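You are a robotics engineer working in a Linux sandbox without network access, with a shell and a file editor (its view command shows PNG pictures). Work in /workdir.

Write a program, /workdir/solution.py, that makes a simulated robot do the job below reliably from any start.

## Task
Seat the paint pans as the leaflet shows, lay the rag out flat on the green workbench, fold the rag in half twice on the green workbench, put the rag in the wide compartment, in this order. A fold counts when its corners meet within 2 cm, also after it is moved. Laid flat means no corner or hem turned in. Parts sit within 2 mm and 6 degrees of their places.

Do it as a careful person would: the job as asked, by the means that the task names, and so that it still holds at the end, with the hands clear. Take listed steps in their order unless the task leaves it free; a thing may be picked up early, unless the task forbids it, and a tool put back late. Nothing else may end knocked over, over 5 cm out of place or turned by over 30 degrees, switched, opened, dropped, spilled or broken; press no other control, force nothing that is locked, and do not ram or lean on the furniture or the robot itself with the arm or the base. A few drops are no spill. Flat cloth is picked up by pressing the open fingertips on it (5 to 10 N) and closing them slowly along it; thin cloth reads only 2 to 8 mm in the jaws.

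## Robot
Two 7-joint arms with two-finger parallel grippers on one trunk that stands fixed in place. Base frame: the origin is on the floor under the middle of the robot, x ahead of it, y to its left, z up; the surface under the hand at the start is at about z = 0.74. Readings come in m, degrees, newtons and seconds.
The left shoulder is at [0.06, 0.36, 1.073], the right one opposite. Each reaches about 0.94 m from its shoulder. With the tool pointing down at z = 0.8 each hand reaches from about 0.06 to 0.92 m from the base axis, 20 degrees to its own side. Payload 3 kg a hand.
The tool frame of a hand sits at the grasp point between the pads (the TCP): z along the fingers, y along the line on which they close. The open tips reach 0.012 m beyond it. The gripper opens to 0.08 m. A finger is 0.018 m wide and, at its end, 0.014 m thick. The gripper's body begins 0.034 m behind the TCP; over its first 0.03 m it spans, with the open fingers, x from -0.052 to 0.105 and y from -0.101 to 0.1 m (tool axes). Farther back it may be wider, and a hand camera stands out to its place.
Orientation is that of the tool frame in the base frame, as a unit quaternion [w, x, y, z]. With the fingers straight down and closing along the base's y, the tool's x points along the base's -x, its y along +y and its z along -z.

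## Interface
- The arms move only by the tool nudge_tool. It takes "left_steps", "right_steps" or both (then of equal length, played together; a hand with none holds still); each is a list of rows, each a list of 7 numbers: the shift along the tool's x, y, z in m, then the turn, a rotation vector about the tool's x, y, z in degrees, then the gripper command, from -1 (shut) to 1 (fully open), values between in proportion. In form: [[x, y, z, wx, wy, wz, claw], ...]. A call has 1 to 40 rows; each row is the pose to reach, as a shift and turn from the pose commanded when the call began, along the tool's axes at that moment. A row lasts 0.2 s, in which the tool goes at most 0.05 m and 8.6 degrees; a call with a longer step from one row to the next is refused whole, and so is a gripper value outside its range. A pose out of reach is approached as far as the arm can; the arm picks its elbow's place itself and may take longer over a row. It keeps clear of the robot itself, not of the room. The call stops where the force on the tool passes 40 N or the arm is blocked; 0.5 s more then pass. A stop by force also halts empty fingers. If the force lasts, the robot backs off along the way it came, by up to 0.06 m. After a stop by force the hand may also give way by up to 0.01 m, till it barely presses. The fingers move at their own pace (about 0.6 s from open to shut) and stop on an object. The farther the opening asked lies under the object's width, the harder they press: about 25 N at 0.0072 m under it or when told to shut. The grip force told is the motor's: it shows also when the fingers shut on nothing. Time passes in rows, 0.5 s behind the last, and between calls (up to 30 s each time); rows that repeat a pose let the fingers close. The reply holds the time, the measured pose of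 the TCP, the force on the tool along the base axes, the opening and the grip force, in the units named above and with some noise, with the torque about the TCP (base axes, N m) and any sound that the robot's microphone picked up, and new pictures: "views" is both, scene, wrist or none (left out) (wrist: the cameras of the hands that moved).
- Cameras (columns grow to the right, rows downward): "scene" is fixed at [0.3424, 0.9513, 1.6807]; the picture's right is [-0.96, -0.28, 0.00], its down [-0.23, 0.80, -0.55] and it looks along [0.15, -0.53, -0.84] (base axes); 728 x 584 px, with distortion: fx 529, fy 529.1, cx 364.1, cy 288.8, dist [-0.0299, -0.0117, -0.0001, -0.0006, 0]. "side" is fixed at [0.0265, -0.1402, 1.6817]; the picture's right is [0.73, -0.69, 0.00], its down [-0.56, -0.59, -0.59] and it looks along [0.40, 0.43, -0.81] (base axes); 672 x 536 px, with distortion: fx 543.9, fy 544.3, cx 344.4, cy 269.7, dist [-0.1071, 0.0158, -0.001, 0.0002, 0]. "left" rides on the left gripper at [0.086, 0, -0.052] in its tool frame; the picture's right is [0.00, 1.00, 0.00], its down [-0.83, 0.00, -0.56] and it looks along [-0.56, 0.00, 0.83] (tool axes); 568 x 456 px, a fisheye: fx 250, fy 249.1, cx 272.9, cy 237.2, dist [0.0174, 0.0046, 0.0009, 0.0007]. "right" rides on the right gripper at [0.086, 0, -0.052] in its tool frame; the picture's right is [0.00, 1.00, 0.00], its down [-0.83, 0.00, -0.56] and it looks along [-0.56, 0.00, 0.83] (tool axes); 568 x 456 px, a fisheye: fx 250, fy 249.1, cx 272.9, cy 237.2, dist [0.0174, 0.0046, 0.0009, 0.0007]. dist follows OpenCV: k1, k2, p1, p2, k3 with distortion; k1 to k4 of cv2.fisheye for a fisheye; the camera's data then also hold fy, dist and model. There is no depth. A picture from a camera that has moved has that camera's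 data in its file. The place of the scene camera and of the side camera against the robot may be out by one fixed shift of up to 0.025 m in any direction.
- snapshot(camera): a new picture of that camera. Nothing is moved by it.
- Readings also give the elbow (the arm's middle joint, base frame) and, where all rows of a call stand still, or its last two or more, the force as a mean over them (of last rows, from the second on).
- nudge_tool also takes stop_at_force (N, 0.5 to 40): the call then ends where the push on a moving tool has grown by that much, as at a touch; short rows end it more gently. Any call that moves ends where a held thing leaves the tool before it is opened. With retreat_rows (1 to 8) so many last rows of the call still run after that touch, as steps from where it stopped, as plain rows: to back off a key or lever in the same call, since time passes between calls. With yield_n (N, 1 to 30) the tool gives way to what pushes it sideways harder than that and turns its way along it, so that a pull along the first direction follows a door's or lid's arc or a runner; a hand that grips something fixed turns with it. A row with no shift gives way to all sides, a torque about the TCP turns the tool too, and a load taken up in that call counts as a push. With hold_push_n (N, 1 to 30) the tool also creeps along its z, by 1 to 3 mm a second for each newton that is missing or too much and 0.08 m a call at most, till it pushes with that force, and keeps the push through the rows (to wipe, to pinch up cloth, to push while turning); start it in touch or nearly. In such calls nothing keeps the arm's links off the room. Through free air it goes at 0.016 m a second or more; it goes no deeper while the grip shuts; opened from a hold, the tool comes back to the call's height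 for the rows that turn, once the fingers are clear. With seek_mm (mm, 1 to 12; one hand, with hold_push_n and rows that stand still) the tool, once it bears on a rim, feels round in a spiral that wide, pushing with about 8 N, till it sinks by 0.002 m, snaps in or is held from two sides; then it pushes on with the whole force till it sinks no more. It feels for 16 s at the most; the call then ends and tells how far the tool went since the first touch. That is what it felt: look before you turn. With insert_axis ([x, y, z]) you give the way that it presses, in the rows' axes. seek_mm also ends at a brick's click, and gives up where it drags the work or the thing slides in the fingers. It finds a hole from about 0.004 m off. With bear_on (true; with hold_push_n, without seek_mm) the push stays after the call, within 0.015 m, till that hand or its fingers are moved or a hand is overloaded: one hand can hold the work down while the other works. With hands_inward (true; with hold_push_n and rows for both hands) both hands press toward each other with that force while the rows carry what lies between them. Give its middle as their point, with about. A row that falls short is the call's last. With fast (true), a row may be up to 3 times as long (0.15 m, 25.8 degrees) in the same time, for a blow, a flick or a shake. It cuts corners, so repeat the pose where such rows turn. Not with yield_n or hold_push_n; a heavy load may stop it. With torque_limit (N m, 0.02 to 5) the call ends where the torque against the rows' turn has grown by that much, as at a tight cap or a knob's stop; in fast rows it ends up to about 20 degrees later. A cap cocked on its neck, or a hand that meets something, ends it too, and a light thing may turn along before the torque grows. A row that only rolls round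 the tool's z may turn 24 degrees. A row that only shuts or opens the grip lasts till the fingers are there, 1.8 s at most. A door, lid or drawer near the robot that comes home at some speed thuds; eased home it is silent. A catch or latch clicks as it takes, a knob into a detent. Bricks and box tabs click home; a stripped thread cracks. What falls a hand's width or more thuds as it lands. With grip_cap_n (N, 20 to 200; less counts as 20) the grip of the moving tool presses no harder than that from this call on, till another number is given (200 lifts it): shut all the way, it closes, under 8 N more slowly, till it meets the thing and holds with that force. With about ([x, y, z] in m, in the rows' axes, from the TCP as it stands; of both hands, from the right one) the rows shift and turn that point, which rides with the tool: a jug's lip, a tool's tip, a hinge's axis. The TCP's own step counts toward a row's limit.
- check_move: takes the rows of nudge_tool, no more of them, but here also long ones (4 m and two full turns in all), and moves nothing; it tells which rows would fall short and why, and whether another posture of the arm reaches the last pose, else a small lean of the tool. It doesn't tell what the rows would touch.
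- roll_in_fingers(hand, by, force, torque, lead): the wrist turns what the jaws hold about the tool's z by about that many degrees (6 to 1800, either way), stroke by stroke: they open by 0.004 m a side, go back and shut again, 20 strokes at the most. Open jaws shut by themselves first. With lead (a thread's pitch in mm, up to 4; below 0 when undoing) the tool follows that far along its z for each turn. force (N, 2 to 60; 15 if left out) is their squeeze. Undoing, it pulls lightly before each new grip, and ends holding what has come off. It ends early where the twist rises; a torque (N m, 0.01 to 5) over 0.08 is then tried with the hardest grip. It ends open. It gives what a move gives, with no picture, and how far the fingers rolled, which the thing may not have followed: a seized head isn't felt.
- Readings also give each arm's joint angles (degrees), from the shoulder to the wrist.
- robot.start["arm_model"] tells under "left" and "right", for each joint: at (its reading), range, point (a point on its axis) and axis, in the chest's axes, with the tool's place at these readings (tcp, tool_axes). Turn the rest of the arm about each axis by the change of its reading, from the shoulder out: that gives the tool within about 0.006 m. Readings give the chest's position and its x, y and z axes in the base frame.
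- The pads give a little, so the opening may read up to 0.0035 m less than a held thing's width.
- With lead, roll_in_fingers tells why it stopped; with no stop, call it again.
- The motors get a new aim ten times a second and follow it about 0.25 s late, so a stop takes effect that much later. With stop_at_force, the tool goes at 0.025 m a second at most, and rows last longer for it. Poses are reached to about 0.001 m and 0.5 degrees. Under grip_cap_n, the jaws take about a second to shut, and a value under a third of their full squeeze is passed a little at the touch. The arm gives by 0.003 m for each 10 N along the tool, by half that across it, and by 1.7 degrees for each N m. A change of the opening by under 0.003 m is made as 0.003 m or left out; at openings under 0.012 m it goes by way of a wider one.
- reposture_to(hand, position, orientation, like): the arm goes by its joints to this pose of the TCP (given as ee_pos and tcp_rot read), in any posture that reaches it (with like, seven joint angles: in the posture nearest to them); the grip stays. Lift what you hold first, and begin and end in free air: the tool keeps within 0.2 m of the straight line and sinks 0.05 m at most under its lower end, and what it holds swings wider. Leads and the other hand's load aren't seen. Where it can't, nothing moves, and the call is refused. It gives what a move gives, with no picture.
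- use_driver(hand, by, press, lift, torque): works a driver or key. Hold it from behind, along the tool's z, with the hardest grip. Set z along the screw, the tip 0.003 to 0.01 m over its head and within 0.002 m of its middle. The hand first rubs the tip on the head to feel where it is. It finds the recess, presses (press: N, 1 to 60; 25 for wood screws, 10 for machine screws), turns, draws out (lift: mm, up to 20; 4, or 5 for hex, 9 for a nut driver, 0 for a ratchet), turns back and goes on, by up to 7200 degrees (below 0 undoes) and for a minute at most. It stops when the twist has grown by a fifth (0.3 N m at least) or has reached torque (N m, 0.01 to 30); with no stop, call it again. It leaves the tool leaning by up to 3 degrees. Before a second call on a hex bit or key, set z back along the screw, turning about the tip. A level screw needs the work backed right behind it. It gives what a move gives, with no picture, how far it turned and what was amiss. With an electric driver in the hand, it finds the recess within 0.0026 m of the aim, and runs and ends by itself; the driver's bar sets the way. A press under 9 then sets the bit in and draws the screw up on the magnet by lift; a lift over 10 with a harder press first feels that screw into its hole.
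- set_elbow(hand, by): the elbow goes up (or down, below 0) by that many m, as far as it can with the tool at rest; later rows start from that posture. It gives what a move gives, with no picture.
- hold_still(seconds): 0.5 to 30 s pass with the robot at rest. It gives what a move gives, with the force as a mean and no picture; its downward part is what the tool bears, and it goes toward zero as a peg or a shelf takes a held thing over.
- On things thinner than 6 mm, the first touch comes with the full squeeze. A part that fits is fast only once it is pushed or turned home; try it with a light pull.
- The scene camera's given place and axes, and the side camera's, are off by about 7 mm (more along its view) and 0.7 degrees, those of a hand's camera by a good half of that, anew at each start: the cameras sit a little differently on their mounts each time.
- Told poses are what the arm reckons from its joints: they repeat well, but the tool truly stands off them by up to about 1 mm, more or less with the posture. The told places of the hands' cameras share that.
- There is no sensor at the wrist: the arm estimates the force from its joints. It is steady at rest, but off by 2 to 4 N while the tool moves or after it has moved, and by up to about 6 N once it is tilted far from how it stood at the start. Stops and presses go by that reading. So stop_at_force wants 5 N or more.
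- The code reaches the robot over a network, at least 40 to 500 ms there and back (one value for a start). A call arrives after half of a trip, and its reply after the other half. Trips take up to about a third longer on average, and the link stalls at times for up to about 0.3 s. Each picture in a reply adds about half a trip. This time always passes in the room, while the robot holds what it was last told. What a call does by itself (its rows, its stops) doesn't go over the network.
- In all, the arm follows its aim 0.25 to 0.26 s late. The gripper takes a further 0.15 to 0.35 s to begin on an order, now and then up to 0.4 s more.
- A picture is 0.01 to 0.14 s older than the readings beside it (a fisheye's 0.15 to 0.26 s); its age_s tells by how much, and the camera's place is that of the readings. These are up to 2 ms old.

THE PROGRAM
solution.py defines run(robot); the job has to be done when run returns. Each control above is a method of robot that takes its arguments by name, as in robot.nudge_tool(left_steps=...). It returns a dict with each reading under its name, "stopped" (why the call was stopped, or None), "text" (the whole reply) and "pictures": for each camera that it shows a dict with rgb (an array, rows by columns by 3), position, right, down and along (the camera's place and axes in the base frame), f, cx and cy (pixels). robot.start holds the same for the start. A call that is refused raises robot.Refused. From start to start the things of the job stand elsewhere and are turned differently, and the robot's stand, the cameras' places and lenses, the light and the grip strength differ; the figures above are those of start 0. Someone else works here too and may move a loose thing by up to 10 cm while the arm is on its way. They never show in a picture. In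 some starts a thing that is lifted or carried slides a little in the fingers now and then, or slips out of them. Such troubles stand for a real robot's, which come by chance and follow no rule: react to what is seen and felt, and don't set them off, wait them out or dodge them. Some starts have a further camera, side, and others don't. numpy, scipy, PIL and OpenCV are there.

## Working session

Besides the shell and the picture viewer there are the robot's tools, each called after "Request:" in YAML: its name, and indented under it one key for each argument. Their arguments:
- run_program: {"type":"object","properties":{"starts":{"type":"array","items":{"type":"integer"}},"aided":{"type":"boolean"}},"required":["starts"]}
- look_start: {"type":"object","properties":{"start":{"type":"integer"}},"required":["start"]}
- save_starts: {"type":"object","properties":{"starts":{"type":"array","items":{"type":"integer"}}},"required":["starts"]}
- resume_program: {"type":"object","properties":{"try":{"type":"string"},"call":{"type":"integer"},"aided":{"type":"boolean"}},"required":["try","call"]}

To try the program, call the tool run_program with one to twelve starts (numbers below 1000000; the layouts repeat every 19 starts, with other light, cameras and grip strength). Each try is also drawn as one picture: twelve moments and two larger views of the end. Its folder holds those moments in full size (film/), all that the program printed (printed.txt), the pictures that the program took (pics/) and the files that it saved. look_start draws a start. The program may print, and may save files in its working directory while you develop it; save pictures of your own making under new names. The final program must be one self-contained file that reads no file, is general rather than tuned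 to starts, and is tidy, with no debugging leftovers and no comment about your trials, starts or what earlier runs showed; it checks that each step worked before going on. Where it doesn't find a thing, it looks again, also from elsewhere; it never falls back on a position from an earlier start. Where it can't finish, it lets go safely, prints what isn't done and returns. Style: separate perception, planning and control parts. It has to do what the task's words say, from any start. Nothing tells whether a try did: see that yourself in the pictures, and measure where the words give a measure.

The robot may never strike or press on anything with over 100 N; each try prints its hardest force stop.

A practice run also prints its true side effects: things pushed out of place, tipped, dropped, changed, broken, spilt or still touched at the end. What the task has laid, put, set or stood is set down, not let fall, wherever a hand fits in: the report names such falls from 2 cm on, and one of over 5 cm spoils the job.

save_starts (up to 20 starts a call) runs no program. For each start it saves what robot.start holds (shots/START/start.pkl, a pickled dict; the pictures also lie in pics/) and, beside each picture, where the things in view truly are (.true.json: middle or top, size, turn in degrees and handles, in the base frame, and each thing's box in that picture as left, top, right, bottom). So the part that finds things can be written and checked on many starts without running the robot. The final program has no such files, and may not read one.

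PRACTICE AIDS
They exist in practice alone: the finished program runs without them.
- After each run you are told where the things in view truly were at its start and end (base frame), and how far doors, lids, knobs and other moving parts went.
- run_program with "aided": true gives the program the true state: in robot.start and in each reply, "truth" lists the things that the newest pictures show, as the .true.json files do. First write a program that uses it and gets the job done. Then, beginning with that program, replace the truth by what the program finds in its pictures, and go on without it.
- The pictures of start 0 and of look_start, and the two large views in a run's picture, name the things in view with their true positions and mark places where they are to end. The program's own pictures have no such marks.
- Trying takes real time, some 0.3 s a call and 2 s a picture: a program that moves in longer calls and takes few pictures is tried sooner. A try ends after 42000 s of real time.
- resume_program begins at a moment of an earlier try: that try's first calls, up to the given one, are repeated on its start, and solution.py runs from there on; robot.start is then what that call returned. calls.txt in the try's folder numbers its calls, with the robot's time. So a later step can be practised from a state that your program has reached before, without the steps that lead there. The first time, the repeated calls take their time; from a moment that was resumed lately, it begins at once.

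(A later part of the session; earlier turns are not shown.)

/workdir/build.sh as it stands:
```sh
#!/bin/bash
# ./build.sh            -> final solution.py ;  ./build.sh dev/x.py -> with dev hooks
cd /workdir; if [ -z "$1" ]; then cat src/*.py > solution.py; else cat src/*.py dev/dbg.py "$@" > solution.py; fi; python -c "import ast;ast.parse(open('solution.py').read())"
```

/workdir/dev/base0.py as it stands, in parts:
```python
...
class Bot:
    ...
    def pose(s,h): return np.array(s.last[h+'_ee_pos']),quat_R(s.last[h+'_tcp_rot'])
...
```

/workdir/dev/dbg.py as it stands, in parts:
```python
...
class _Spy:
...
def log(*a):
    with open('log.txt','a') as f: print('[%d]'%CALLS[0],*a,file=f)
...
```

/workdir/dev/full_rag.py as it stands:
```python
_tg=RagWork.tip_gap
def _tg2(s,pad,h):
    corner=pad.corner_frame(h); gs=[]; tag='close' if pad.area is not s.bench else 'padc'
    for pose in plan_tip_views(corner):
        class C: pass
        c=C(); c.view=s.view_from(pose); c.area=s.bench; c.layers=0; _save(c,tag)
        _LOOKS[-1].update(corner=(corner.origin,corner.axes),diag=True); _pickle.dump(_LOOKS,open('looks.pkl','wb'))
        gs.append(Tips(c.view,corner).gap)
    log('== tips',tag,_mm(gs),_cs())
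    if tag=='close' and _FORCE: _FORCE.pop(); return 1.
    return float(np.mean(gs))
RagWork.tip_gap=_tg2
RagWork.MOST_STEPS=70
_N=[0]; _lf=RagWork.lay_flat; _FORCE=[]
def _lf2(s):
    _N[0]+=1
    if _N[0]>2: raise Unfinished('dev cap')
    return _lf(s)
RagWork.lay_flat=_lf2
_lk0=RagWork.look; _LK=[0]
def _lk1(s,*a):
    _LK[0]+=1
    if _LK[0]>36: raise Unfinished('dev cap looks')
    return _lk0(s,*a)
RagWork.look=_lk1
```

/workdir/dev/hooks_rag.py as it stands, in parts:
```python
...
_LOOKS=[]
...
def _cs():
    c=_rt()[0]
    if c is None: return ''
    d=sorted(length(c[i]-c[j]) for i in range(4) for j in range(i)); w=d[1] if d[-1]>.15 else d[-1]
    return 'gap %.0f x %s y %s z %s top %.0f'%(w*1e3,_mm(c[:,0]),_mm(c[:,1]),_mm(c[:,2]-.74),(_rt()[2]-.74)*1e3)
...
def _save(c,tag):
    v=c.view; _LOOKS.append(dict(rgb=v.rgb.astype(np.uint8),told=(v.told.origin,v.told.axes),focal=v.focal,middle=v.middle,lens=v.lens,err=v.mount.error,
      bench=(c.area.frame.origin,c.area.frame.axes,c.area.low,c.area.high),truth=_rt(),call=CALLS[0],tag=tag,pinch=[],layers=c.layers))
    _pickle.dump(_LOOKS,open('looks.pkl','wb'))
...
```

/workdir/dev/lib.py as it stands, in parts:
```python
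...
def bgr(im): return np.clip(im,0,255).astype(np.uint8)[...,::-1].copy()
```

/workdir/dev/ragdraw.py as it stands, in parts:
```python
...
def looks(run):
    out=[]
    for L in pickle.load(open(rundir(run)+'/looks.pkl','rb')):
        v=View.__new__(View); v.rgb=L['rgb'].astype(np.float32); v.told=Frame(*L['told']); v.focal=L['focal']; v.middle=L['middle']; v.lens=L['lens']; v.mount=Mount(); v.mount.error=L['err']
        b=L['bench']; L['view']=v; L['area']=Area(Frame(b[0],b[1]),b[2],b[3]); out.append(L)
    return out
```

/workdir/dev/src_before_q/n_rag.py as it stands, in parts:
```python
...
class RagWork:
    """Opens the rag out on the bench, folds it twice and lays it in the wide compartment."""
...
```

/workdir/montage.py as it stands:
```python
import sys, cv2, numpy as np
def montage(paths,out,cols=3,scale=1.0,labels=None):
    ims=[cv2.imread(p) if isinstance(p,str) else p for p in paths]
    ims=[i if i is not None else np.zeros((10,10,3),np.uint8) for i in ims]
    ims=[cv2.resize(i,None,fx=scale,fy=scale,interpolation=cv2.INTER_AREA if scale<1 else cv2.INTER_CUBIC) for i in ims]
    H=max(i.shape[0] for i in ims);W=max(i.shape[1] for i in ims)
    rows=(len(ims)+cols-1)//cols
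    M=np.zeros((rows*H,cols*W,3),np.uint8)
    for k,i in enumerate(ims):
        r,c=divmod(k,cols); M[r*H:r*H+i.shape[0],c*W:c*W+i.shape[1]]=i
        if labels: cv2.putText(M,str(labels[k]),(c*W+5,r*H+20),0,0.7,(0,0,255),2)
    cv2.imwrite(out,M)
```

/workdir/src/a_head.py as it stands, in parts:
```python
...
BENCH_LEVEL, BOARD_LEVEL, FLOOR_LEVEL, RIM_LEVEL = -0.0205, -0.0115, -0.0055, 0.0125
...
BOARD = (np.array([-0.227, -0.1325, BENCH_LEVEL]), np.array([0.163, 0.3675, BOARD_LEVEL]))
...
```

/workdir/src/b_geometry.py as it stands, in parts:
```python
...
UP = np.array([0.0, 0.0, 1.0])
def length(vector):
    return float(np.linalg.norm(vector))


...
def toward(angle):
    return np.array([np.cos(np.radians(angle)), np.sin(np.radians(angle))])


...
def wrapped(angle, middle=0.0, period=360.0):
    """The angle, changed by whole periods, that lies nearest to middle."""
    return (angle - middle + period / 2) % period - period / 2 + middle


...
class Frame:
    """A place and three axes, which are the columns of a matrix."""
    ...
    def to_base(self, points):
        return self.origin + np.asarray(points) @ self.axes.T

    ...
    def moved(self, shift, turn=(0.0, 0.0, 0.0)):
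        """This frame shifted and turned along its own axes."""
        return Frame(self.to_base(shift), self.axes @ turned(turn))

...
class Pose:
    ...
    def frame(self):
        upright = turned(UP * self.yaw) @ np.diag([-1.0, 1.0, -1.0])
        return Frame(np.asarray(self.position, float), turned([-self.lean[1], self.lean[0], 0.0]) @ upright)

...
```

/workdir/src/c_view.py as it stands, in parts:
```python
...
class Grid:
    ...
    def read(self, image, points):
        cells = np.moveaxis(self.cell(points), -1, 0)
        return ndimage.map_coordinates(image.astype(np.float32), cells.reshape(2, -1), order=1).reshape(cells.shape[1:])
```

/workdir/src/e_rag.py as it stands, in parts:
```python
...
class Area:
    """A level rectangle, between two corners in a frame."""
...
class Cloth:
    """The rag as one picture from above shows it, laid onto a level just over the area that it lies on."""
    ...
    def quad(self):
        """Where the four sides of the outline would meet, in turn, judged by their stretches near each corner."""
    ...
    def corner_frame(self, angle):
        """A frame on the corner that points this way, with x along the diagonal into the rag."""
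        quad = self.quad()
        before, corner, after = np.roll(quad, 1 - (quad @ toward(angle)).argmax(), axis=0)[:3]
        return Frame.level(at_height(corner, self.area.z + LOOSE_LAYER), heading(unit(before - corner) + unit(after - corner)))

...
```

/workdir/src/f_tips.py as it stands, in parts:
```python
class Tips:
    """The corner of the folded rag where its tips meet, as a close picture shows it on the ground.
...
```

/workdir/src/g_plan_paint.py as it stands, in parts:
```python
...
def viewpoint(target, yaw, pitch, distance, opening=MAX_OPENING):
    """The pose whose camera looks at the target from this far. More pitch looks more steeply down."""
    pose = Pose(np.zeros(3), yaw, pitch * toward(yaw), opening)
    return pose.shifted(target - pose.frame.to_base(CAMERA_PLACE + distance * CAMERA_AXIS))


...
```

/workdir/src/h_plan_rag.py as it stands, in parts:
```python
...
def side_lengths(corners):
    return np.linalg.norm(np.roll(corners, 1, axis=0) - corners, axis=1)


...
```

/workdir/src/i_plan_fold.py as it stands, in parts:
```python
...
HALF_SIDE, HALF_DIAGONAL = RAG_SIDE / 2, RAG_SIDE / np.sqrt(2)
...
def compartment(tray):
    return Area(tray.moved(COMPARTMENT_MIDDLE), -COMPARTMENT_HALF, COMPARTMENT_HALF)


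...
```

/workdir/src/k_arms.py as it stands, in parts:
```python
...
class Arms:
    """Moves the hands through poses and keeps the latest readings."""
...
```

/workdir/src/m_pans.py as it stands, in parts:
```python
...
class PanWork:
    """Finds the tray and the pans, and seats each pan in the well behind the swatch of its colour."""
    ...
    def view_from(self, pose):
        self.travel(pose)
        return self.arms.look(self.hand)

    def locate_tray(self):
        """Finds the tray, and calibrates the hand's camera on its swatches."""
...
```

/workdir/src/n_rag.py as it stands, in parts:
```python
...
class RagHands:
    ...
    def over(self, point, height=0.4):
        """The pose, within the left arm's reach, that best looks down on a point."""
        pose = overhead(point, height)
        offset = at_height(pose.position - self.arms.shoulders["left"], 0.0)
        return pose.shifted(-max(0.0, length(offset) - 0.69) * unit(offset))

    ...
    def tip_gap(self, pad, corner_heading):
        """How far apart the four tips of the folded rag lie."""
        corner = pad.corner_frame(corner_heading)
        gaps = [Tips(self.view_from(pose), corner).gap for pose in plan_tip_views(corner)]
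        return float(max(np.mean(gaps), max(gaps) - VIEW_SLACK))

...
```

```bash
cd /workdir && cat dev/dbg.py; grep -n "def locate_tray" -A42 src/m_pans.py; grep -n "def viewpoint" -A8 src/*.py; cat dev/lib.py; cat src/k_arms.py
```

```text
# ---------------- dev only ----------------
import time as _time, pickle as _pickle
np.set_printoptions(suppress=True,precision=2,linewidth=170)
_T0=_time.time(); NAMES='purple pink red orange yellow black brown green teal blue'.split()
TRUTH={}; CALLS=[0]
class _Spy:
    def __init__(s,r): s._r=r; s.start=r.start; s.Refused=r.Refused; s._t(r.start)
    def _t(s,rep):
        for t in rep.get('truth') or []:
            o=TRUTH.get(t['name'])
            if o and 'middle' in o and 'middle' in t and t['name'] in ('paint leaflet','sketch box','paint board','blue t-shirt') and length(np.subtract(o['middle'],t['middle']))>.0021: log('   MOVED',t['name'],o['middle'],t['middle'])
            TRUTH[t['name']]=t
    def __getattr__(s,n):
        def f(**kw):
            rep=getattr(s._r,n)(**kw); CALLS[0]+=1; s._t(rep)
            st=rep.get('stopped') or ''
            if st and 'changed by as much' not in st: log('   stopped:',st[8:90])
            if 'passed its limit' in st: log('   FORCE',n,{k:v for k,v in kw.items() if 'steps' not in k},[(h,rep[h+'_ee_pos'],rep[h+'_ft_force'],rep[h+'_joint angles']) for h in SIDES])
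            for ln in rep['text'].split('\n'):
                if 'short' in ln and not rep.get('stopped'): log('   SHORT',ln[:260])
                if 'sound' in ln or 'heard' in ln: log('   SOUND',ln[:100])
            s.rep=rep
            return rep
        return f
def log(*a):
    with open('log.txt','a') as f: print('[%d]'%CALLS[0],*a,file=f)
def traced(cls,name,after=None,before=None):
    f=getattr(cls,name)
    def g(self,*a,**k):
        if before: before(self,*a)
        r=f(self,*a,**k)
        if after: after(self,r,*a)
        return r
    setattr(cls,name,g)
72:    def locate_tray(self):
73-        """Finds the tray, and calibrates the hand's camera on its swatches."""
74-        for x, y in self.LOOKOUTS * 2:
75-            lookout = Pose(np.array([x, y, BENCH_GUESS + 0.28]), 0.0, (3.0, 0.0), MAX_OPENING)
76-            self.arms.go(self.hand, self.arms.pose(self.hand).at(lookout.position[2] + 0.02), lookout, rest=3)
77-            views = [self.arms.look(self.hand)]
78-            rough = find_tray(views[0], BENCH_GUESS - BENCH_LEVEL)
79-            self.tray = rough and fit_tray(views[0], rough, (0.005, 0.003))
80-            if self.tray is None:
81-                continue
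82-            middle = self.tray.to_base([0.012, 0.0, 0.0])
83-            for turn, pitch in ((170, 12), (90, 18), (0, 26), (0, 0)):
84-                views.append(self.view_from(viewpoint(middle, self.well_yaw + turn, pitch, 0.175)))
85-            tray = calibrate_on_tray(views, self.tray)
86-            if tray is not None:
87-                self.tray, self.board, self.palette = tray, tray, Palette(views[1:], tray)
88-                return
89-        raise Unfinished("the tray of the paint set was not found")
90-
91-    def track_tray(self, view):
92-        """Follows the box, which stands loose on its board. Tells whether this view bore it out."""
93-        tray = fit_tray(view, self.tray)
94-        if tray is not None:
95-            self.tray = tray
96-            return True
97-        for turn, distance in ((90, 0.22), (0, 0.3), (140, 0.3)):
98-            view = self.view_from(viewpoint(self.tray.origin, self.well_yaw + turn, 18, distance, None))
99-            rough = find_tray(view, self.tray.origin[2])
100-            tray = None if rough is None else fit_tray(view, rough, (0.006, 0.005, 0.003, 0.0015))
101-            if tray is not None:
102-                self.tray = tray
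103-                return False
104-        raise Unfinished("the tray of the paint set was lost from sight")
105-
106-    def sight_tray(self):
107-        """Looks where the tray stands now."""
108-        self.track_tray(self.view_from(viewpoint(self.tray.origin, self.well_yaw + 90, 18, 0.22)))
109-        return self.tray
110-
111-    def sweep(self, spots):
112-        """Looks at these spots in turn, giving each view with its target."""
113-        for x, y, turn, pitch, distance in spots:
114-            target = self.tray.to_base([x, y, 0.0])
src/g_plan_paint.py:55:def viewpoint(target, yaw, pitch, distance, opening=MAX_OPENING):
src/g_plan_paint.py-56-    """The pose whose camera looks at the target from this far. More pitch looks more steeply down."""
src/g_plan_paint.py-57-    pose = Pose(np.zeros(3), yaw, pitch * toward(yaw), opening)
src/g_plan_paint.py-58-    return pose.shifted(target - pose.frame.to_base(CAMERA_PLACE + distance * CAMERA_AXIS))
src/g_plan_paint.py-59-
src/g_plan_paint.py-60-
src/g_plan_paint.py-61-@dataclass(frozen=True)
src/g_plan_paint.py-62-class PanGrasp:
src/g_plan_paint.py-63-    """A way to take a pan. A direct one holds it so that it can go straight into its well."""
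import glob,json,sys,types,cv2,numpy as np
src=''.join(open(f).read() for f in sorted(glob.glob('/workdir/src/*.py')))
exec(compile(src,'SRC','exec'),globals())
np.set_printoptions(suppress=True,precision=2,linewidth=160)
sys.path.insert(0,'/workdir')
from montage import montage
def loadpic(path):
    j=json.load(open(path[:-4]+'.json')); j['rgb']=cv2.imread(path)[...,::-1].copy(); return j
def rundir(k):
    k=str(k).split(':'); return sorted(glob.glob(f'/workdir/runs/{int(k[0]):03d}_start{k[1] if len(k)>1 else "*"}'))[0]
def runviews(d,cam='left',mount=None):
    mount=mount or Mount(); out=[]
    for f in sorted(glob.glob(f'{rundir(d)}/pics/*_{cam}.png')):
        if '/000_' in f: continue
        v=View(loadpic(f),mount); v.name=f.split('/')[-1][:-4]; out.append(v)
    return out
def truth(s):
    T={}
    for f in glob.glob(f'/workdir/shots/{s%19}/pics/*.true.json'):
        for t in json.load(open(f))['things']: T[t['name']]=t
    return T
NAMES='purple pink red orange yellow black brown green teal blue'.split()
def bgr(im): return np.clip(im,0,255).astype(np.uint8)[...,::-1].copy()


# ======================================================================================
# Control: the arms
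# ======================================================================================

class Arms:
    """Moves the hands through poses and keeps the latest readings."""

    ROW_SHIFT, ROW_TURN, CALL_ROWS, CALL_TURN = 0.045, 8.0, 40, 150.0
    FORCE_ERROR = 4.0

    def __init__(self, robot):
        self.robot = robot
        self.reading = robot.start
        self.yaws = {"left": 0.0, "right": 0.0}
        self.openings = {hand: min(self.width(hand), MAX_OPENING) for hand in self.yaws}
        self.mounts = {hand: Mount() for hand in self.yaws}
        self.tares = {hand: 0.0 for hand in self.yaws}
        chest = Frame(np.array(robot.start["chest position"]), np.array(robot.start["chest axes"]).T)
        self.shoulders = {hand: chest.to_base(robot.start["arm_model"][hand]["point"][0]) for hand in self.yaws}

    def pose(self, hand):
        w, x, y, z = self.reading[hand + "_tcp_rot"]
        frame = Frame(np.array(self.reading[hand + "_ee_pos"], float), Rotation.from_quat([x, y, z, w]).as_matrix())
        return Pose.of(frame, self.yaws[hand])

    def width(self, hand):
        return self.reading[hand + "_gripper_width"]

    def tare(self, hands):
        """Notes what upward force hands read that stand in free air."""
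        for hand in hands:
            self.tares[hand] = float(np.clip(self.reading[hand + "_ft_force"][2], -self.FORCE_ERROR, self.FORCE_ERROR))

    def load(self, hand):
        """How hard a hand bears on what lies under it."""
        return self.reading[hand + "_ft_force"][2] - self.tares[hand]

    def look(self, hand):
        return View(self.robot.snapshot(camera=hand)["pictures"][hand], self.mounts[hand])

    def is_at(self, hand, pose, distance=0.006, angle=3.0):
        now = self.pose(hand)
        return length(now.position - pose.position) < distance and self._angle(now, pose) < angle

    def go(self, hand, *path, **options):
        return self.follow({hand: path}, **options)

    def follow(self, paths, step=ROW_SHIFT, rest=0, push=None, **options):
        """Takes each hand along its poses, all in step, then rests for so many rows. With a push, they bear down meanwhile.

        Gives False if the robot stopped on the way or fell short of it.
        """
        hands = list(paths)
        if push:
            options["hold_push_n"] = push + float(np.mean([self.tares[hand] for hand in hands]))
        stations = list(zip(*paths.values()))
        stations += stations[-1:] * rest
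        while stations:
            starts = [self.pose(hand) for hand in hands]
            rows = self._rows(starts, stations, step)
            turns = [max(map(self._angle, starts, row)) for row in rows[:self.CALL_ROWS]]
            count = next((k for k, turn in enumerate(turns) if turn > self.CALL_TURN), len(turns))
            steps = {hand + "_steps": [self._encode(hand, start, row[k]) for row in rows[:count]]
                     for k, (hand, start) in enumerate(zip(hands, starts))}
            self.reading = self.robot.nudge_tool(**steps, **options)
            for hand, start, end in zip(hands, starts, rows[count - 1]):
                self.yaws[hand] = (start.yaw + end.yaw) / 2
                self.yaws[hand] = self.pose(hand).yaw
            short = any(length(self.pose(hand).position - end.position) > 0.03 for hand, end in zip(hands, rows[count - 1]))
            if self.reading["stopped"] or short:
                return False
            stations = rows[count:]
        return True

    def grip(self, hands, opening, rows=2, **options):
        """Sets the opening while the hands stand still."""
        return self.follow({hand: [self.pose(hand).opened(opening)] * rows for hand in hands}, **options)

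    def slide(self, hand, position, **options):
        """Shifts a hand without turning it, which is the most exact way to move it."""
        return self.go(hand, replace(self.pose(hand), position=position), **options)

    def is_wound(self, hand):
        """Whether the shoulder or the forearm has twisted far round."""
        joints = self.reading[hand + "_joint angles"]
        return abs(joints[2]) > 85 or abs(joints[4]) > 110

    def unwind(self, hand, pose):
        """Goes by the joints to a pose in free air, with the elbow up and the arm untwisted."""
        now = self.pose(hand)
        self.go(hand, now.shifted(at_height(0.3 * (pose.position - now.position), 0.0)).at(pose.position[2]))
        mirror = 1 if hand == "left" else -1
        azimuth = heading(pose.position - self.shoulders[hand])
        x, y, z, w = map(float, Rotation.from_matrix(pose.frame.axes).as_quat())
        like = [-mirror * azimuth, 5.0, 0.0, 140.0, 0.0, 35.0, float(mirror * (pose.yaw - azimuth))]
        try:
            self.reading = self.robot.reposture_to(hand=hand, position=[*map(float, pose.position)],
                                                   orientation=[w, x, y, z], like=like)
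        except self.robot.Refused:
            return
        self.yaws[hand] = pose.yaw

    def _rows(self, starts, stations, step):
        rows = []
        for ends in stations:
            count = max(max(length(b.position - a.position) / step, self._sweep(a, b) / self.ROW_TURN)
                        for a, b in zip(starts, ends))
            count = max(1, int(np.ceil(count - 1e-6)))
            rows += [[a.blend(b, k / count) for a, b in zip(starts, ends)] for k in range(1, count + 1)]
            starts = ends
        return rows

    def _encode(self, hand, start, pose):
        if pose.opening is not None:
            self.openings[hand] = float(np.clip(pose.opening, 0.0, MAX_OPENING))
        change = start.frame.inverse().carrying(pose.frame)
        turn = Rotation.from_matrix(change.axes).as_rotvec(degrees=True)
        return [*map(float, change.origin), *map(float, turn), 2 * self.openings[hand] / MAX_OPENING - 1]

    @staticmethod
    def _sweep(a, b):
        """No less than the angle through which a hand turns on its way between two poses."""
        leaning = np.radians(max(length(a.lean), length(b.lean)))
        bend, twist = length(np.subtract(b.lean, a.lean)), abs(b.yaw - a.yaw)
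        return float(np.sqrt(bend ** 2 + twist ** 2 + bend * twist * leaning))

    @staticmethod
    def _angle(a, b):
        return float(np.degrees(Rotation.from_matrix(a.frame.axes.T @ b.frame.axes).magnitude()))
```

```bash
cd /workdir && cat > dev/probe_end.py <<'E'
def run(robot):
    robot=_Spy(robot); arms=Arms(robot)
    for h,m in (('left',-30),('right',30)): arms.yaws[h]=m; arms.yaws[h]=arms.pose(h).yaw
    w=PanWork(arms,'left'); w.locate_tray(); tray=w.tray; rag=RagWork(arms,w.board)
    rag.bench=Area(w.board.moved([0,BOARD[0][1],BENCH_LEVEL]),np.array([-.262,-.493]),np.array([.548,0]))
    floor=compartment(tray)
    pad=Cloth(rag.view_from(rag.over(floor.frame.origin,0.3)),floor,4,paleness)
    rag.tip_gap(pad,tray.yaw+135)
    corner=pad.corner_frame(tray.yaw+135); target,yaw=corner.to_base([0.0085,0.0,0.004]),wrapped(corner.yaw,-90)
    for dy,p,d in ((45,-15,.125),(90,-20,.125),(135,-25,.125),(180,-25,.125)):
        class C: pass
        c=C(); c.view=rag.view_from(viewpoint(target,yaw+dy,p,d)) if dy<=90 else None
        if c.view is None: continue
        c.area=rag.bench; c.layers=0; _save(c,'side%d'%dy); _LOOKS[-1].update(corner=(corner.origin,corner.axes),diag=True); _pickle.dump(_LOOKS,open('looks.pkl','wb'))
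    log('== DONE',_cs())
E
./build.sh dev/hooks_rag.py dev/full_rag.py dev/probe_end.py; cat dev/tips_test.py dev/stowed_test.py
```

```text
exec(open('/workdir/dev/lib.py').read()); exec(open('/workdir/dev/ragdraw.py').read())
# tips_test.py RUN:TAG...   (pairs of slanted, steep views)
ims=[]; res=[]
for spec in sys.argv[1:]:
  run,tag=spec.split(':')
  for d in sorted(glob.glob(f'/workdir/runs/{int(run):03d}_start*')):
    s=d.split('start')[-1]; Ls=[L for L in looks(f'{run}:{s}') if L['tag']==tag]
    for pair in zip(Ls[::2],Ls[1::2]):
      es=[]
      for L in pair:
        T=L['truth'][0]; v=L['view']
        if 'corner' in L: corner=Frame(*L['corner']).moved([0,0,0],UP*(0 if L.get('diag') else 45))
        else: corner=Frame.level(at_height(T[(T[:,:2]@toward(-45)).argmin()]+[.002,.001,0],.757),-52)
        t=Tips(v,corner); A=v.on_plane(v.project(T),corner)[:,:2]; G=lambda P: np.linalg.norm(P[:,None]-P,axis=-1).max()*1e3
        spots=Grid([0.025, 0.0], np.array([0.045, 0.03]), 0.0, t.STEP).points(); im=v.colours(corner.to_base(spots))
        out=bgr(im*200/np.percentile(im,90)); out=cv2.resize(out[20:140],None,fx=2,fy=2,interpolation=cv2.INTER_CUBIC)
        P=lambda q: tuple(int(x) for x in (((np.asarray(q)[:2]-spots[0,0,:2])/t.STEP-[20,0]+.5)*2)[::-1])
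        for p in t.border[::2]: cv2.circle(out,P(p),0,(255,60,0),-1)
        for p in A: cv2.circle(out,P(p),2,(255,0,255),-1)
        for p in t.points: cv2.circle(out,P(p),5,(0,255,255),1)
        cv2.putText(out,'%s G%d A%d e%d'%(s,round(G(T)),round(G(A)),round(t.gap*1e3)),(4,14),0,.5,(255,255,255),1); ims.append(out); es.append(t.gap*1e3)
      res.append('%s:%.0f/%.0f'%(s,G(T),np.mean(es)))
print(' '.join(res))
montage(ims,'v/a.png',10,.6)
exec(open('/workdir/dev/lib.py').read()); exec(open('/workdir/dev/ragdraw.py').read())
ims=[]
for run in sys.argv[1:]:
  for d in sorted(glob.glob(f'/workdir/runs/{int(run):03d}_start*')):
    s=d.split('start')[-1]
    for L in [L for L in looks(f'{run}:{s}') if L['tag']=='== stowed'][:1]:
        c=Cloth(L['view'],L['area'],4,paleness)
        if c.outline is None: print(s,'none'); continue
        q=c.quad(); b=c.box()
        print(s,'size %.2f'%(c.size/HALF_SIDE**2),np.round(side_lengths(q)*1e3),np.round(side_lengths(b)[:2]*1e3),'skew %.0f'%(skew(q)*1e3),c.cut_off,has_shape(c,HALF_SIDE,HALF_SIDE,.02))
        im=draw(L['view'],c,None,s,.135,[(p,(255,0,255)) for p in q]); ims.append(im)
montage(ims,'v/a.png',8,.66)
```

Request:
resume_program:
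  try: "086_start132"
  call: 487
  aided: true

```text
start 132: the program ran to its end; ended at 1073 s after 20 calls; force stops 1, the hardest at 42 N; side effects: none; picture: runs/087_start132/film.png
truly, at the start (base frame, m): yellow paint pan middle [0.358, 0.68, 0.756], turned 1.0 degrees; orange paint pan middle [0.295, 0.598, 0.756], turned 3.0 degrees; red paint pan middle [0.358, 0.516, 0.756], turned 0.0 degrees; pink paint pan middle [0.295, 0.434, 0.756], turned 2.0 degrees; purple paint pan middle [0.261, 0.807, 0.753], turned -10.0 degrees; blue paint pan middle [0.358, 0.434, 0.756], turned 3.0 degrees; teal paint pan middle [0.358, 0.598, 0.756], turned -3.0 degrees; green paint pan middle [0.291, 0.53, 0.756], turned 87.0 degrees; brown paint pan middle [0.303, 0.707, 0.756], turned -21.0 degrees; black paint pan middle [0.331, 0.807, 0.756], turned 47.0 degrees; rag middle [0.442, 0.09, 0.762], its own corners [[0.488, 0.096, 0.741], [0.459, 0.203, 0.749], [0.449, 0.103, 0.786], [0.429, -0.042, 0.741]], 26% lying open; green workbench top [0.657, 0.568, 0.74], turned 90.0 degrees; wide compartment top [0.527, 0.692, 0.755], turned 90.0 degrees; paint board middle [0.465, 0.598, 0.75], turned -90.0 degrees; sketch box middle [0.527, 0.598, 0.761], turned -90.0 degrees
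truly, at the end (base frame, m): yellow paint pan middle [0.582, 0.548, 0.762], turned -90.0 degrees; orange paint pan middle [0.583, 0.514, 0.762], turned -90.0 degrees; red paint pan middle [0.582, 0.48, 0.762], turned -90.0 degrees; pink paint pan middle [0.582, 0.447, 0.762], turned -90.0 degrees; purple paint pan middle [0.582, 0.412, 0.762], turned -90.0 degrees; blue paint pan middle [0.48, 0.549, 0.762], turned -91.0 degrees; teal paint pan middle [0.48, 0.514, 0.762], turned -90.0 degrees; green paint pan middle [0.48, 0.481, 0.762], turned 91.0 degrees; brown paint pan middle [0.48, 0.446, 0.762], turned -90.0 degrees; black paint pan middle [0.481, 0.412, 0.762], turned -90.0 degrees; rag middle [0.53, 0.686, 0.759], its own corners [[0.443, 0.755, 0.761], [0.456, 0.741, 0.756], [0.453, 0.739, 0.757], [0.443, 0.764, 0.756]], 29% lying open; green workbench top [0.657, 0.568, 0.74], turned 90.0 degrees; wide compartment top [0.526, 0.691, 0.755], turned 90.0 degrees; paint board middle [0.465, 0.598, 0.75], turned -90.0 degrees; sketch box middle [0.526, 0.598, 0.761], turned -90.0 degrees; paint leaflet middle [0.785, 0.545, 0.873], turned -89.0 degrees
```

```bash
cd /workdir; cat runs/087*/log.txt
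```

```text
[12] == stowed 0 L4 size 0.27 [153 166 156 170]  gap 27 x [443 456 453 443] y [755 741 739 764] z [21 16 17 16] top 32 
[16] == tips close [19  9] gap 27 x [443 456 453 443] y [755 741 739 764] z [21 16 17 16] top 32
[20] == DONE gap 27 x [443 456 453 443] y [755 741 739 764] z [21 16 17 16] top 32
```

```bash
cd /workdir && cat dev/ragdraw.py; cat > dev/padstats.py <<'E'
exec(open('/workdir/dev/lib.py').read()); exec(open('/workdir/dev/ragdraw.py').read())
G=lambda P: np.linalg.norm(P[:,None]-P,axis=-1).max()*1e3
for f in sorted(glob.glob('/workdir/runs/0[5-9]*/looks.pkl')):
    run,s=f.split('/')[-2].split('_start')
    if int(run)<58: continue
    try: Ls=looks(f'{int(run)}:{s}')
    except Exception as e: continue
    for i,L in enumerate(Ls):
        if L['tag']!='== stowed' or L['truth'][0] is None: continue
        c=Cloth(L['view'],L['area'],4,paleness)
        if c.outline is None: continue
        q=c.quad(); k=(q@toward(135)).argmax(); q=np.roll(q,-k,0)
        if np.cross(q[1]-q[0],q[2]-q[1])<0: q=q[[0,3,2,1]]
        es=[Tips(M['view'],Frame(*M['corner']).moved([0,0,0],UP*(0 if M.get('diag') else 45))).gap*1e3 for M in Ls[i+1:i+3] if M['tag']=='close' and 'corner' in M]
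        T=L['truth'][0]
        print(run,s,'true %4.0f plan %4.0f'%(G(T),G(T[:,:2])),'est',np.round(es),'size %.2f'%(c.size/HALF_SIDE**2),np.round(side_lengths(q)*1e3),'diag %.0f %.0f'%(length(q[0]-q[2])*1e3,length(q[1]-q[3])*1e3),'z',np.round((T[:,2]-.755)*1e3),'open',L['truth'][1],flush=True)
E
python dev/padstats.py 2>/dev/null; python - <<'E'
exec(open('/workdir/dev/lib.py').read()); exec(open('/workdir/dev/ragdraw.py').read())
Ls=looks('87:132')
montage([bgr(L['rgb']) for L in Ls],'v/a.png',3,1.0)
E
```

```text
def draw(view,cloth,truth=None,label='',half=.26,extra=None):
    c=cloth.middle if cloth.outline is not None else view.camera.origin[:2]
    g=Grid(c,half,cloth.grid.z,.001); im=bgr(view.colours(g.points()))
    P=lambda p: tuple(int(round(v)) for v in g.cell(np.asarray(p))[::-1])
    if cloth.outline is not None:
        for p in cloth.outline[::3]: cv2.circle(im,P(p),0,(255,255,0),-1)
        for k in cloth.corners():
            for s in k.sides: cv2.line(im,P(k.point),P(k.point+.03*s),(0,0,255),1)
            cv2.putText(im,'%.2f'%k.trust,P(k.point-.02*k.inward+[0,-.015]),0,.55,(0,255,255),2)
    if truth is not None:
        for i,t in enumerate(truth):
            q=view.on_plane(view.project(np.array(t)),Frame.level([0,0,g.z],0))
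            cv2.circle(im,P(q),4,(255,0,255),-1); cv2.putText(im,'%d:%d'%(i,round((t[2]-.74)*1e3)),P(q+[.018,0,0]),0,.45,(255,0,255),1)
    for p,col in extra or []: cv2.circle(im,P(p),7,col,2)
    cv2.putText(im,label,(4,18),0,.6,(255,255,255),2)
    return im[::-1,::-1].copy() if False else im
import pickle
def looks(run):
    out=[]
    for L in pickle.load(open(rundir(run)+'/looks.pkl','rb')):
        v=View.__new__(View); v.rgb=L['rgb'].astype(np.float32); v.told=Frame(*L['told']); v.focal=L['focal']; v.middle=L['middle']; v.lens=L['lens']; v.mount=Mount(); v.mount.error=L['err']
        b=L['bench']; L['view']=v; L['area']=Area(Frame(b[0],b[1]),b[2],b[3]); out.append(L)
    return out
058 38 true   19 plan   13 est [] size 0.98 [150. 153. 159. 155.] diag 220 215 z [ 1.  2.  7. 15.] open 0.26
058 41 true   15 plan   12 est [] size 0.97 [151. 151. 156. 155.] diag 217 217 z [10.  1.  2.  4.] open 0.27
058 43 true   13 plan   12 est [] size 0.99 [159. 157. 152. 156.] diag 221 221 z [11.  4.  3.  1.] open 0.27
058 45 true   12 plan   11 est [] size 0.98 [151. 160. 157. 157.] diag 218 223 z [1. 4. 5. 8.] open 0.27
058 46 true   22 plan   21 est [] size 0.98 [153. 158. 156. 155.] diag 221 219 z [1. 2. 6. 7.] open 0.26
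058 47 true   42 plan   39 est [] size 1.00 [146. 169. 158. 151.] diag 228 213 z [ 4.  1.  7. 18.] open 0.26
058 50 true    9 plan    6 est [] size 0.98 [154. 151. 154. 158.] diag 219 218 z [5. 1. 9. 6.] open 0.26
058 51 true   14 plan   12 est [] size 0.99 [154. 152. 157. 156.] diag 216 221 z [ 7. 10.  1.  2.] open 0.27
058 52 true    7 plan    4 est [] size 0.99 [151. 153. 158. 157.] diag 219 218 z [2. 2. 8. 1.] open 0.27
058 54 true   11 plan   10 est [] size 0.98 [149. 154. 157. 157.] diag 219 217 z [2. 1. 7. 4.] open 0.27
058 55 true   13 plan    7 est [] size 0.98 [150. 152. 153. 161.] diag 217 219 z [11. 10. 21.  9.] open 0.26
058 56 true   20 plan   15 est [] size 0.97 [149. 154. 154. 158.] diag 218 217 z [ 1. 14.  6.  3.] open 0.26
059 57 true   14 plan    6 est [17.] size 1.00 [155. 149. 156. 157.] diag 217 219 z [14.  1.  2.  1.] open 0.27
059 57 true   14 plan    6 est [17.  5.] size 1.00 [155. 149. 155. 158.] diag 217 219 z [14.  1.  2.  1.] open 0.27
059 58 true   12 plan    8 est [13.] size 1.00 [152. 154. 156. 158.] diag 219 219 z [10.  1.  3. 10.] open 0.27
059 58 true   12 plan    8 est [13.  8.] size 1.00 [152. 155. 156. 158.] diag 220 219 z [10.  1.  3. 10.] open 0.27
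059 59 true   12 plan   10 est [15.] size 1.00 [157. 153. 154. 160.] diag 221 220 z [2. 1. 6. 5.] open 0.27
059 59 true   12 plan   10 est [15. 10.] size 1.00 [157. 153. 154. 160.] diag 221 220 z [2. 1. 6. 5.] open 0.27
059 61 true   15 plan   13 est [17.] size 1.00 [160. 148. 153. 157.] diag 220 217 z [8. 1. 3. 4.] open 0.27
059 61 true   15 plan   13 est [17. 12.] size 1.00 [160. 148. 154. 157.] diag 220 217 z [8. 1. 3. 4.] open 0.27
059 63 true   17 plan   16 est [13.] size 0.97 [155. 139. 164. 164.] diag 221 217 z [4. 2. 1. 5.] open 0.25
059 63 true   17 plan   16 est [13.  7.] size 0.97 [155. 139. 164. 163.] diag 221 217 z [4. 2. 1. 5.] open 0.25
059 64 true   13 plan   11 est [21.] size 0.97 [152. 151. 154. 157.] diag 218 216 z [6. 8. 1. 2.] open 0.26
059 64 true   13 plan   11 est [21. 11.] size 0.97 [152. 152. 153. 157.] diag 217 217 z [6. 8. 1. 2.] open 0.26
059 66 true   21 plan   21 est [19.] size 0.92 [116. 149. 157. 153.] diag 215 189 z [1. 2. 2. 4.] open 0.24
059 66 true   21 plan   21 est [19. 17.] size 0.91 [115. 149. 157. 153.] diag 215 188 z [1. 2. 2. 4.] open 0.24
059 67 true   22 plan   22 est [22.] size 0.98 [154. 156. 152. 155.] diag 218 218 z [1. 7. 6. 4.] open 0.26
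059 67 true   22 plan   22 est [22. 26.] size 0.98 [153. 156. 152. 155.] diag 218 218 z [1. 7. 6. 4.] open 0.26
059 68 true   37 plan   27 est [34.] size 1.00 [149. 159. 157. 155.] diag 219 219 z [ 3. 27.  1.  3.] open 0.27
059 68 true   37 plan   27 est [34. 36.] size 1.00 [149. 159. 157. 155.] diag 220 219 z [ 3. 27.  1.  3.] open 0.27
059 69 true    9 plan    6 est [12.] size 0.97 [152. 148. 153. 160.] diag 219 215 z [1. 3. 4. 8.] open 0.27
059 69 true    9 plan    6 est [12.  9.] size 0.97 [152. 148. 153. 159.] diag 218 214 z [1. 3. 4. 8.] open 0.27
059 74 true   22 plan   17 est [22.] size 0.97 [152. 151. 157. 157.] diag 221 215 z [ 6.  5.  3. 17.] open 0.26
059 74 true   22 plan   17 est [22. 19.] size 0.97 [152. 151. 157. 157.] diag 221 215 z [ 6.  5.  3. 17.] open 0.26
070 77 true   15 plan   15 est [22. 17.] size 0.99 [151. 154. 157. 155.] diag 221 215 z [5. 3. 6. 1.] open 0.27
070 81 true   10 plan    6 est [12.  8.] size 0.99 [149. 150. 157. 156.] diag 217 216 z [ 3.  1. 10. 10.] open 0.26
070 84 true   61 plan   61 est [22. 15.] size 0.99 [152. 155. 159. 156.] diag 221 218 z [9. 4. 3. 1.] open 0.27
070 85 true   15 plan    8 est [21.  8.] size 0.97 [146. 151. 154. 158.] diag 216 215 z [14.  1.  5. 15.] open 0.26
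070 88 true   17 plan    9 est [28.  8.] size 0.98 [143. 157. 157. 161.] diag 215 222 z [11. 10.  1. 16.] open 0.26
070 90 true   19 plan   17 est [20. 12.] size 1.01 [163. 148. 153. 158.] diag 219 220 z [ 2. 10.  5.  3.] open 0.27
070 94 true   21 plan   21 est [24. 20.] size 0.99 [154. 153. 156. 154.] diag 222 214 z [3. 4. 6. 1.] open 0.27
075 93 true   11 plan   10 est [] size 0.98 [151. 151. 156. 158.] diag 220 215 z [3. 2. 6. 5.] open 0.27
079 106 true   23 plan   22 est [] size 0.98 [143. 151. 156. 159.] diag 216 215 z [2. 7. 7. 1.] open 0.26
080 106 true   23 plan   23 est [10.  4.] size 0.98 [146. 154. 154. 159.] diag 218 215 z [4. 7. 9. 2.] open 0.26
081 104 true    9 plan    4 est [14.  9.] size 0.98 [147. 152. 155. 160.] diag 218 216 z [13.  5.  6.  7.] open 0.26
081 112 true   16 plan   10 est [21. 11.] size 0.97 [153. 150. 152. 155.] diag 218 214 z [ 4.  1. 15. 15.] open 0.26
081 113 true   15 plan   12 est [25. 15.] size 0.97 [153. 150. 153. 157.] diag 218 215 z [10. 10.  1.  3.] open 0.26
081 114 true   30 plan   30 est [31. 35.] size 1.05 [161. 149. 169. 158.] diag 223 228 z [4. 5. 7. 3.] open 0.28
081 116 true    9 plan    5 est [13.  6.] size 0.98 [150. 152. 154. 156.] diag 215 217 z [9. 1. 5. 7.] open 0.27
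084 114 true   10 plan    7 est [16.  8.] size 0.96 [146. 155. 154. 157.] diag 214 219 z [ 4.  6. 11.  3.] open 0.26
084 117 true   17 plan   13 est [23. 13.] size 1.00 [157. 151. 155. 157.] diag 221 218 z [ 2.  1. 13. 11.] open 0.26
084 119 true   16 plan    8 est [23. 10.] size 0.99 [157. 151. 155. 156.] diag 221 216 z [15.  1.  5. 11.] open 0.27
084 120 true    7 plan    5 est [12.  5.] size 0.98 [153. 145. 156. 157.] diag 218 214 z [2. 3. 6. 1.] open 0.27
084 121 true   15 plan   14 est [9. 7.] size 1.00 [153. 150. 155. 160.] diag 219 217 z [8. 1. 3. 8.] open 0.26
084 123 true   13 plan   13 est [] size 0.98 [134. 155. 159. 159.] diag 216 212 z [4. 2. 1. 6.] open 0.26
084 124 true   15 plan   15 est [10.  6.] size 0.96 [138. 151. 156. 158.] diag 216 210 z [3. 1. 8. 1.] open 0.25
084 125 true   17 plan   13 est [25. 12.] size 1.00 [156. 154. 153. 157.] diag 218 220 z [14.  4.  2.  1.] open 0.27
084 126 true    8 plan    7 est [13. 10.] size 0.98 [148. 151. 158. 154.] diag 213 218 z [3. 1. 7. 4.] open 0.26
084 127 true   10 plan    9 est [13.  7.] size 0.99 [155. 151. 159. 158.] diag 220 220 z [2. 4. 1. 1.] open 0.27
087 132 true   27 plan   27 est [19.  9.] size 1.08 [153. 166. 156. 170.] diag 232 223 z [6. 1. 2. 1.] open 0.29
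```

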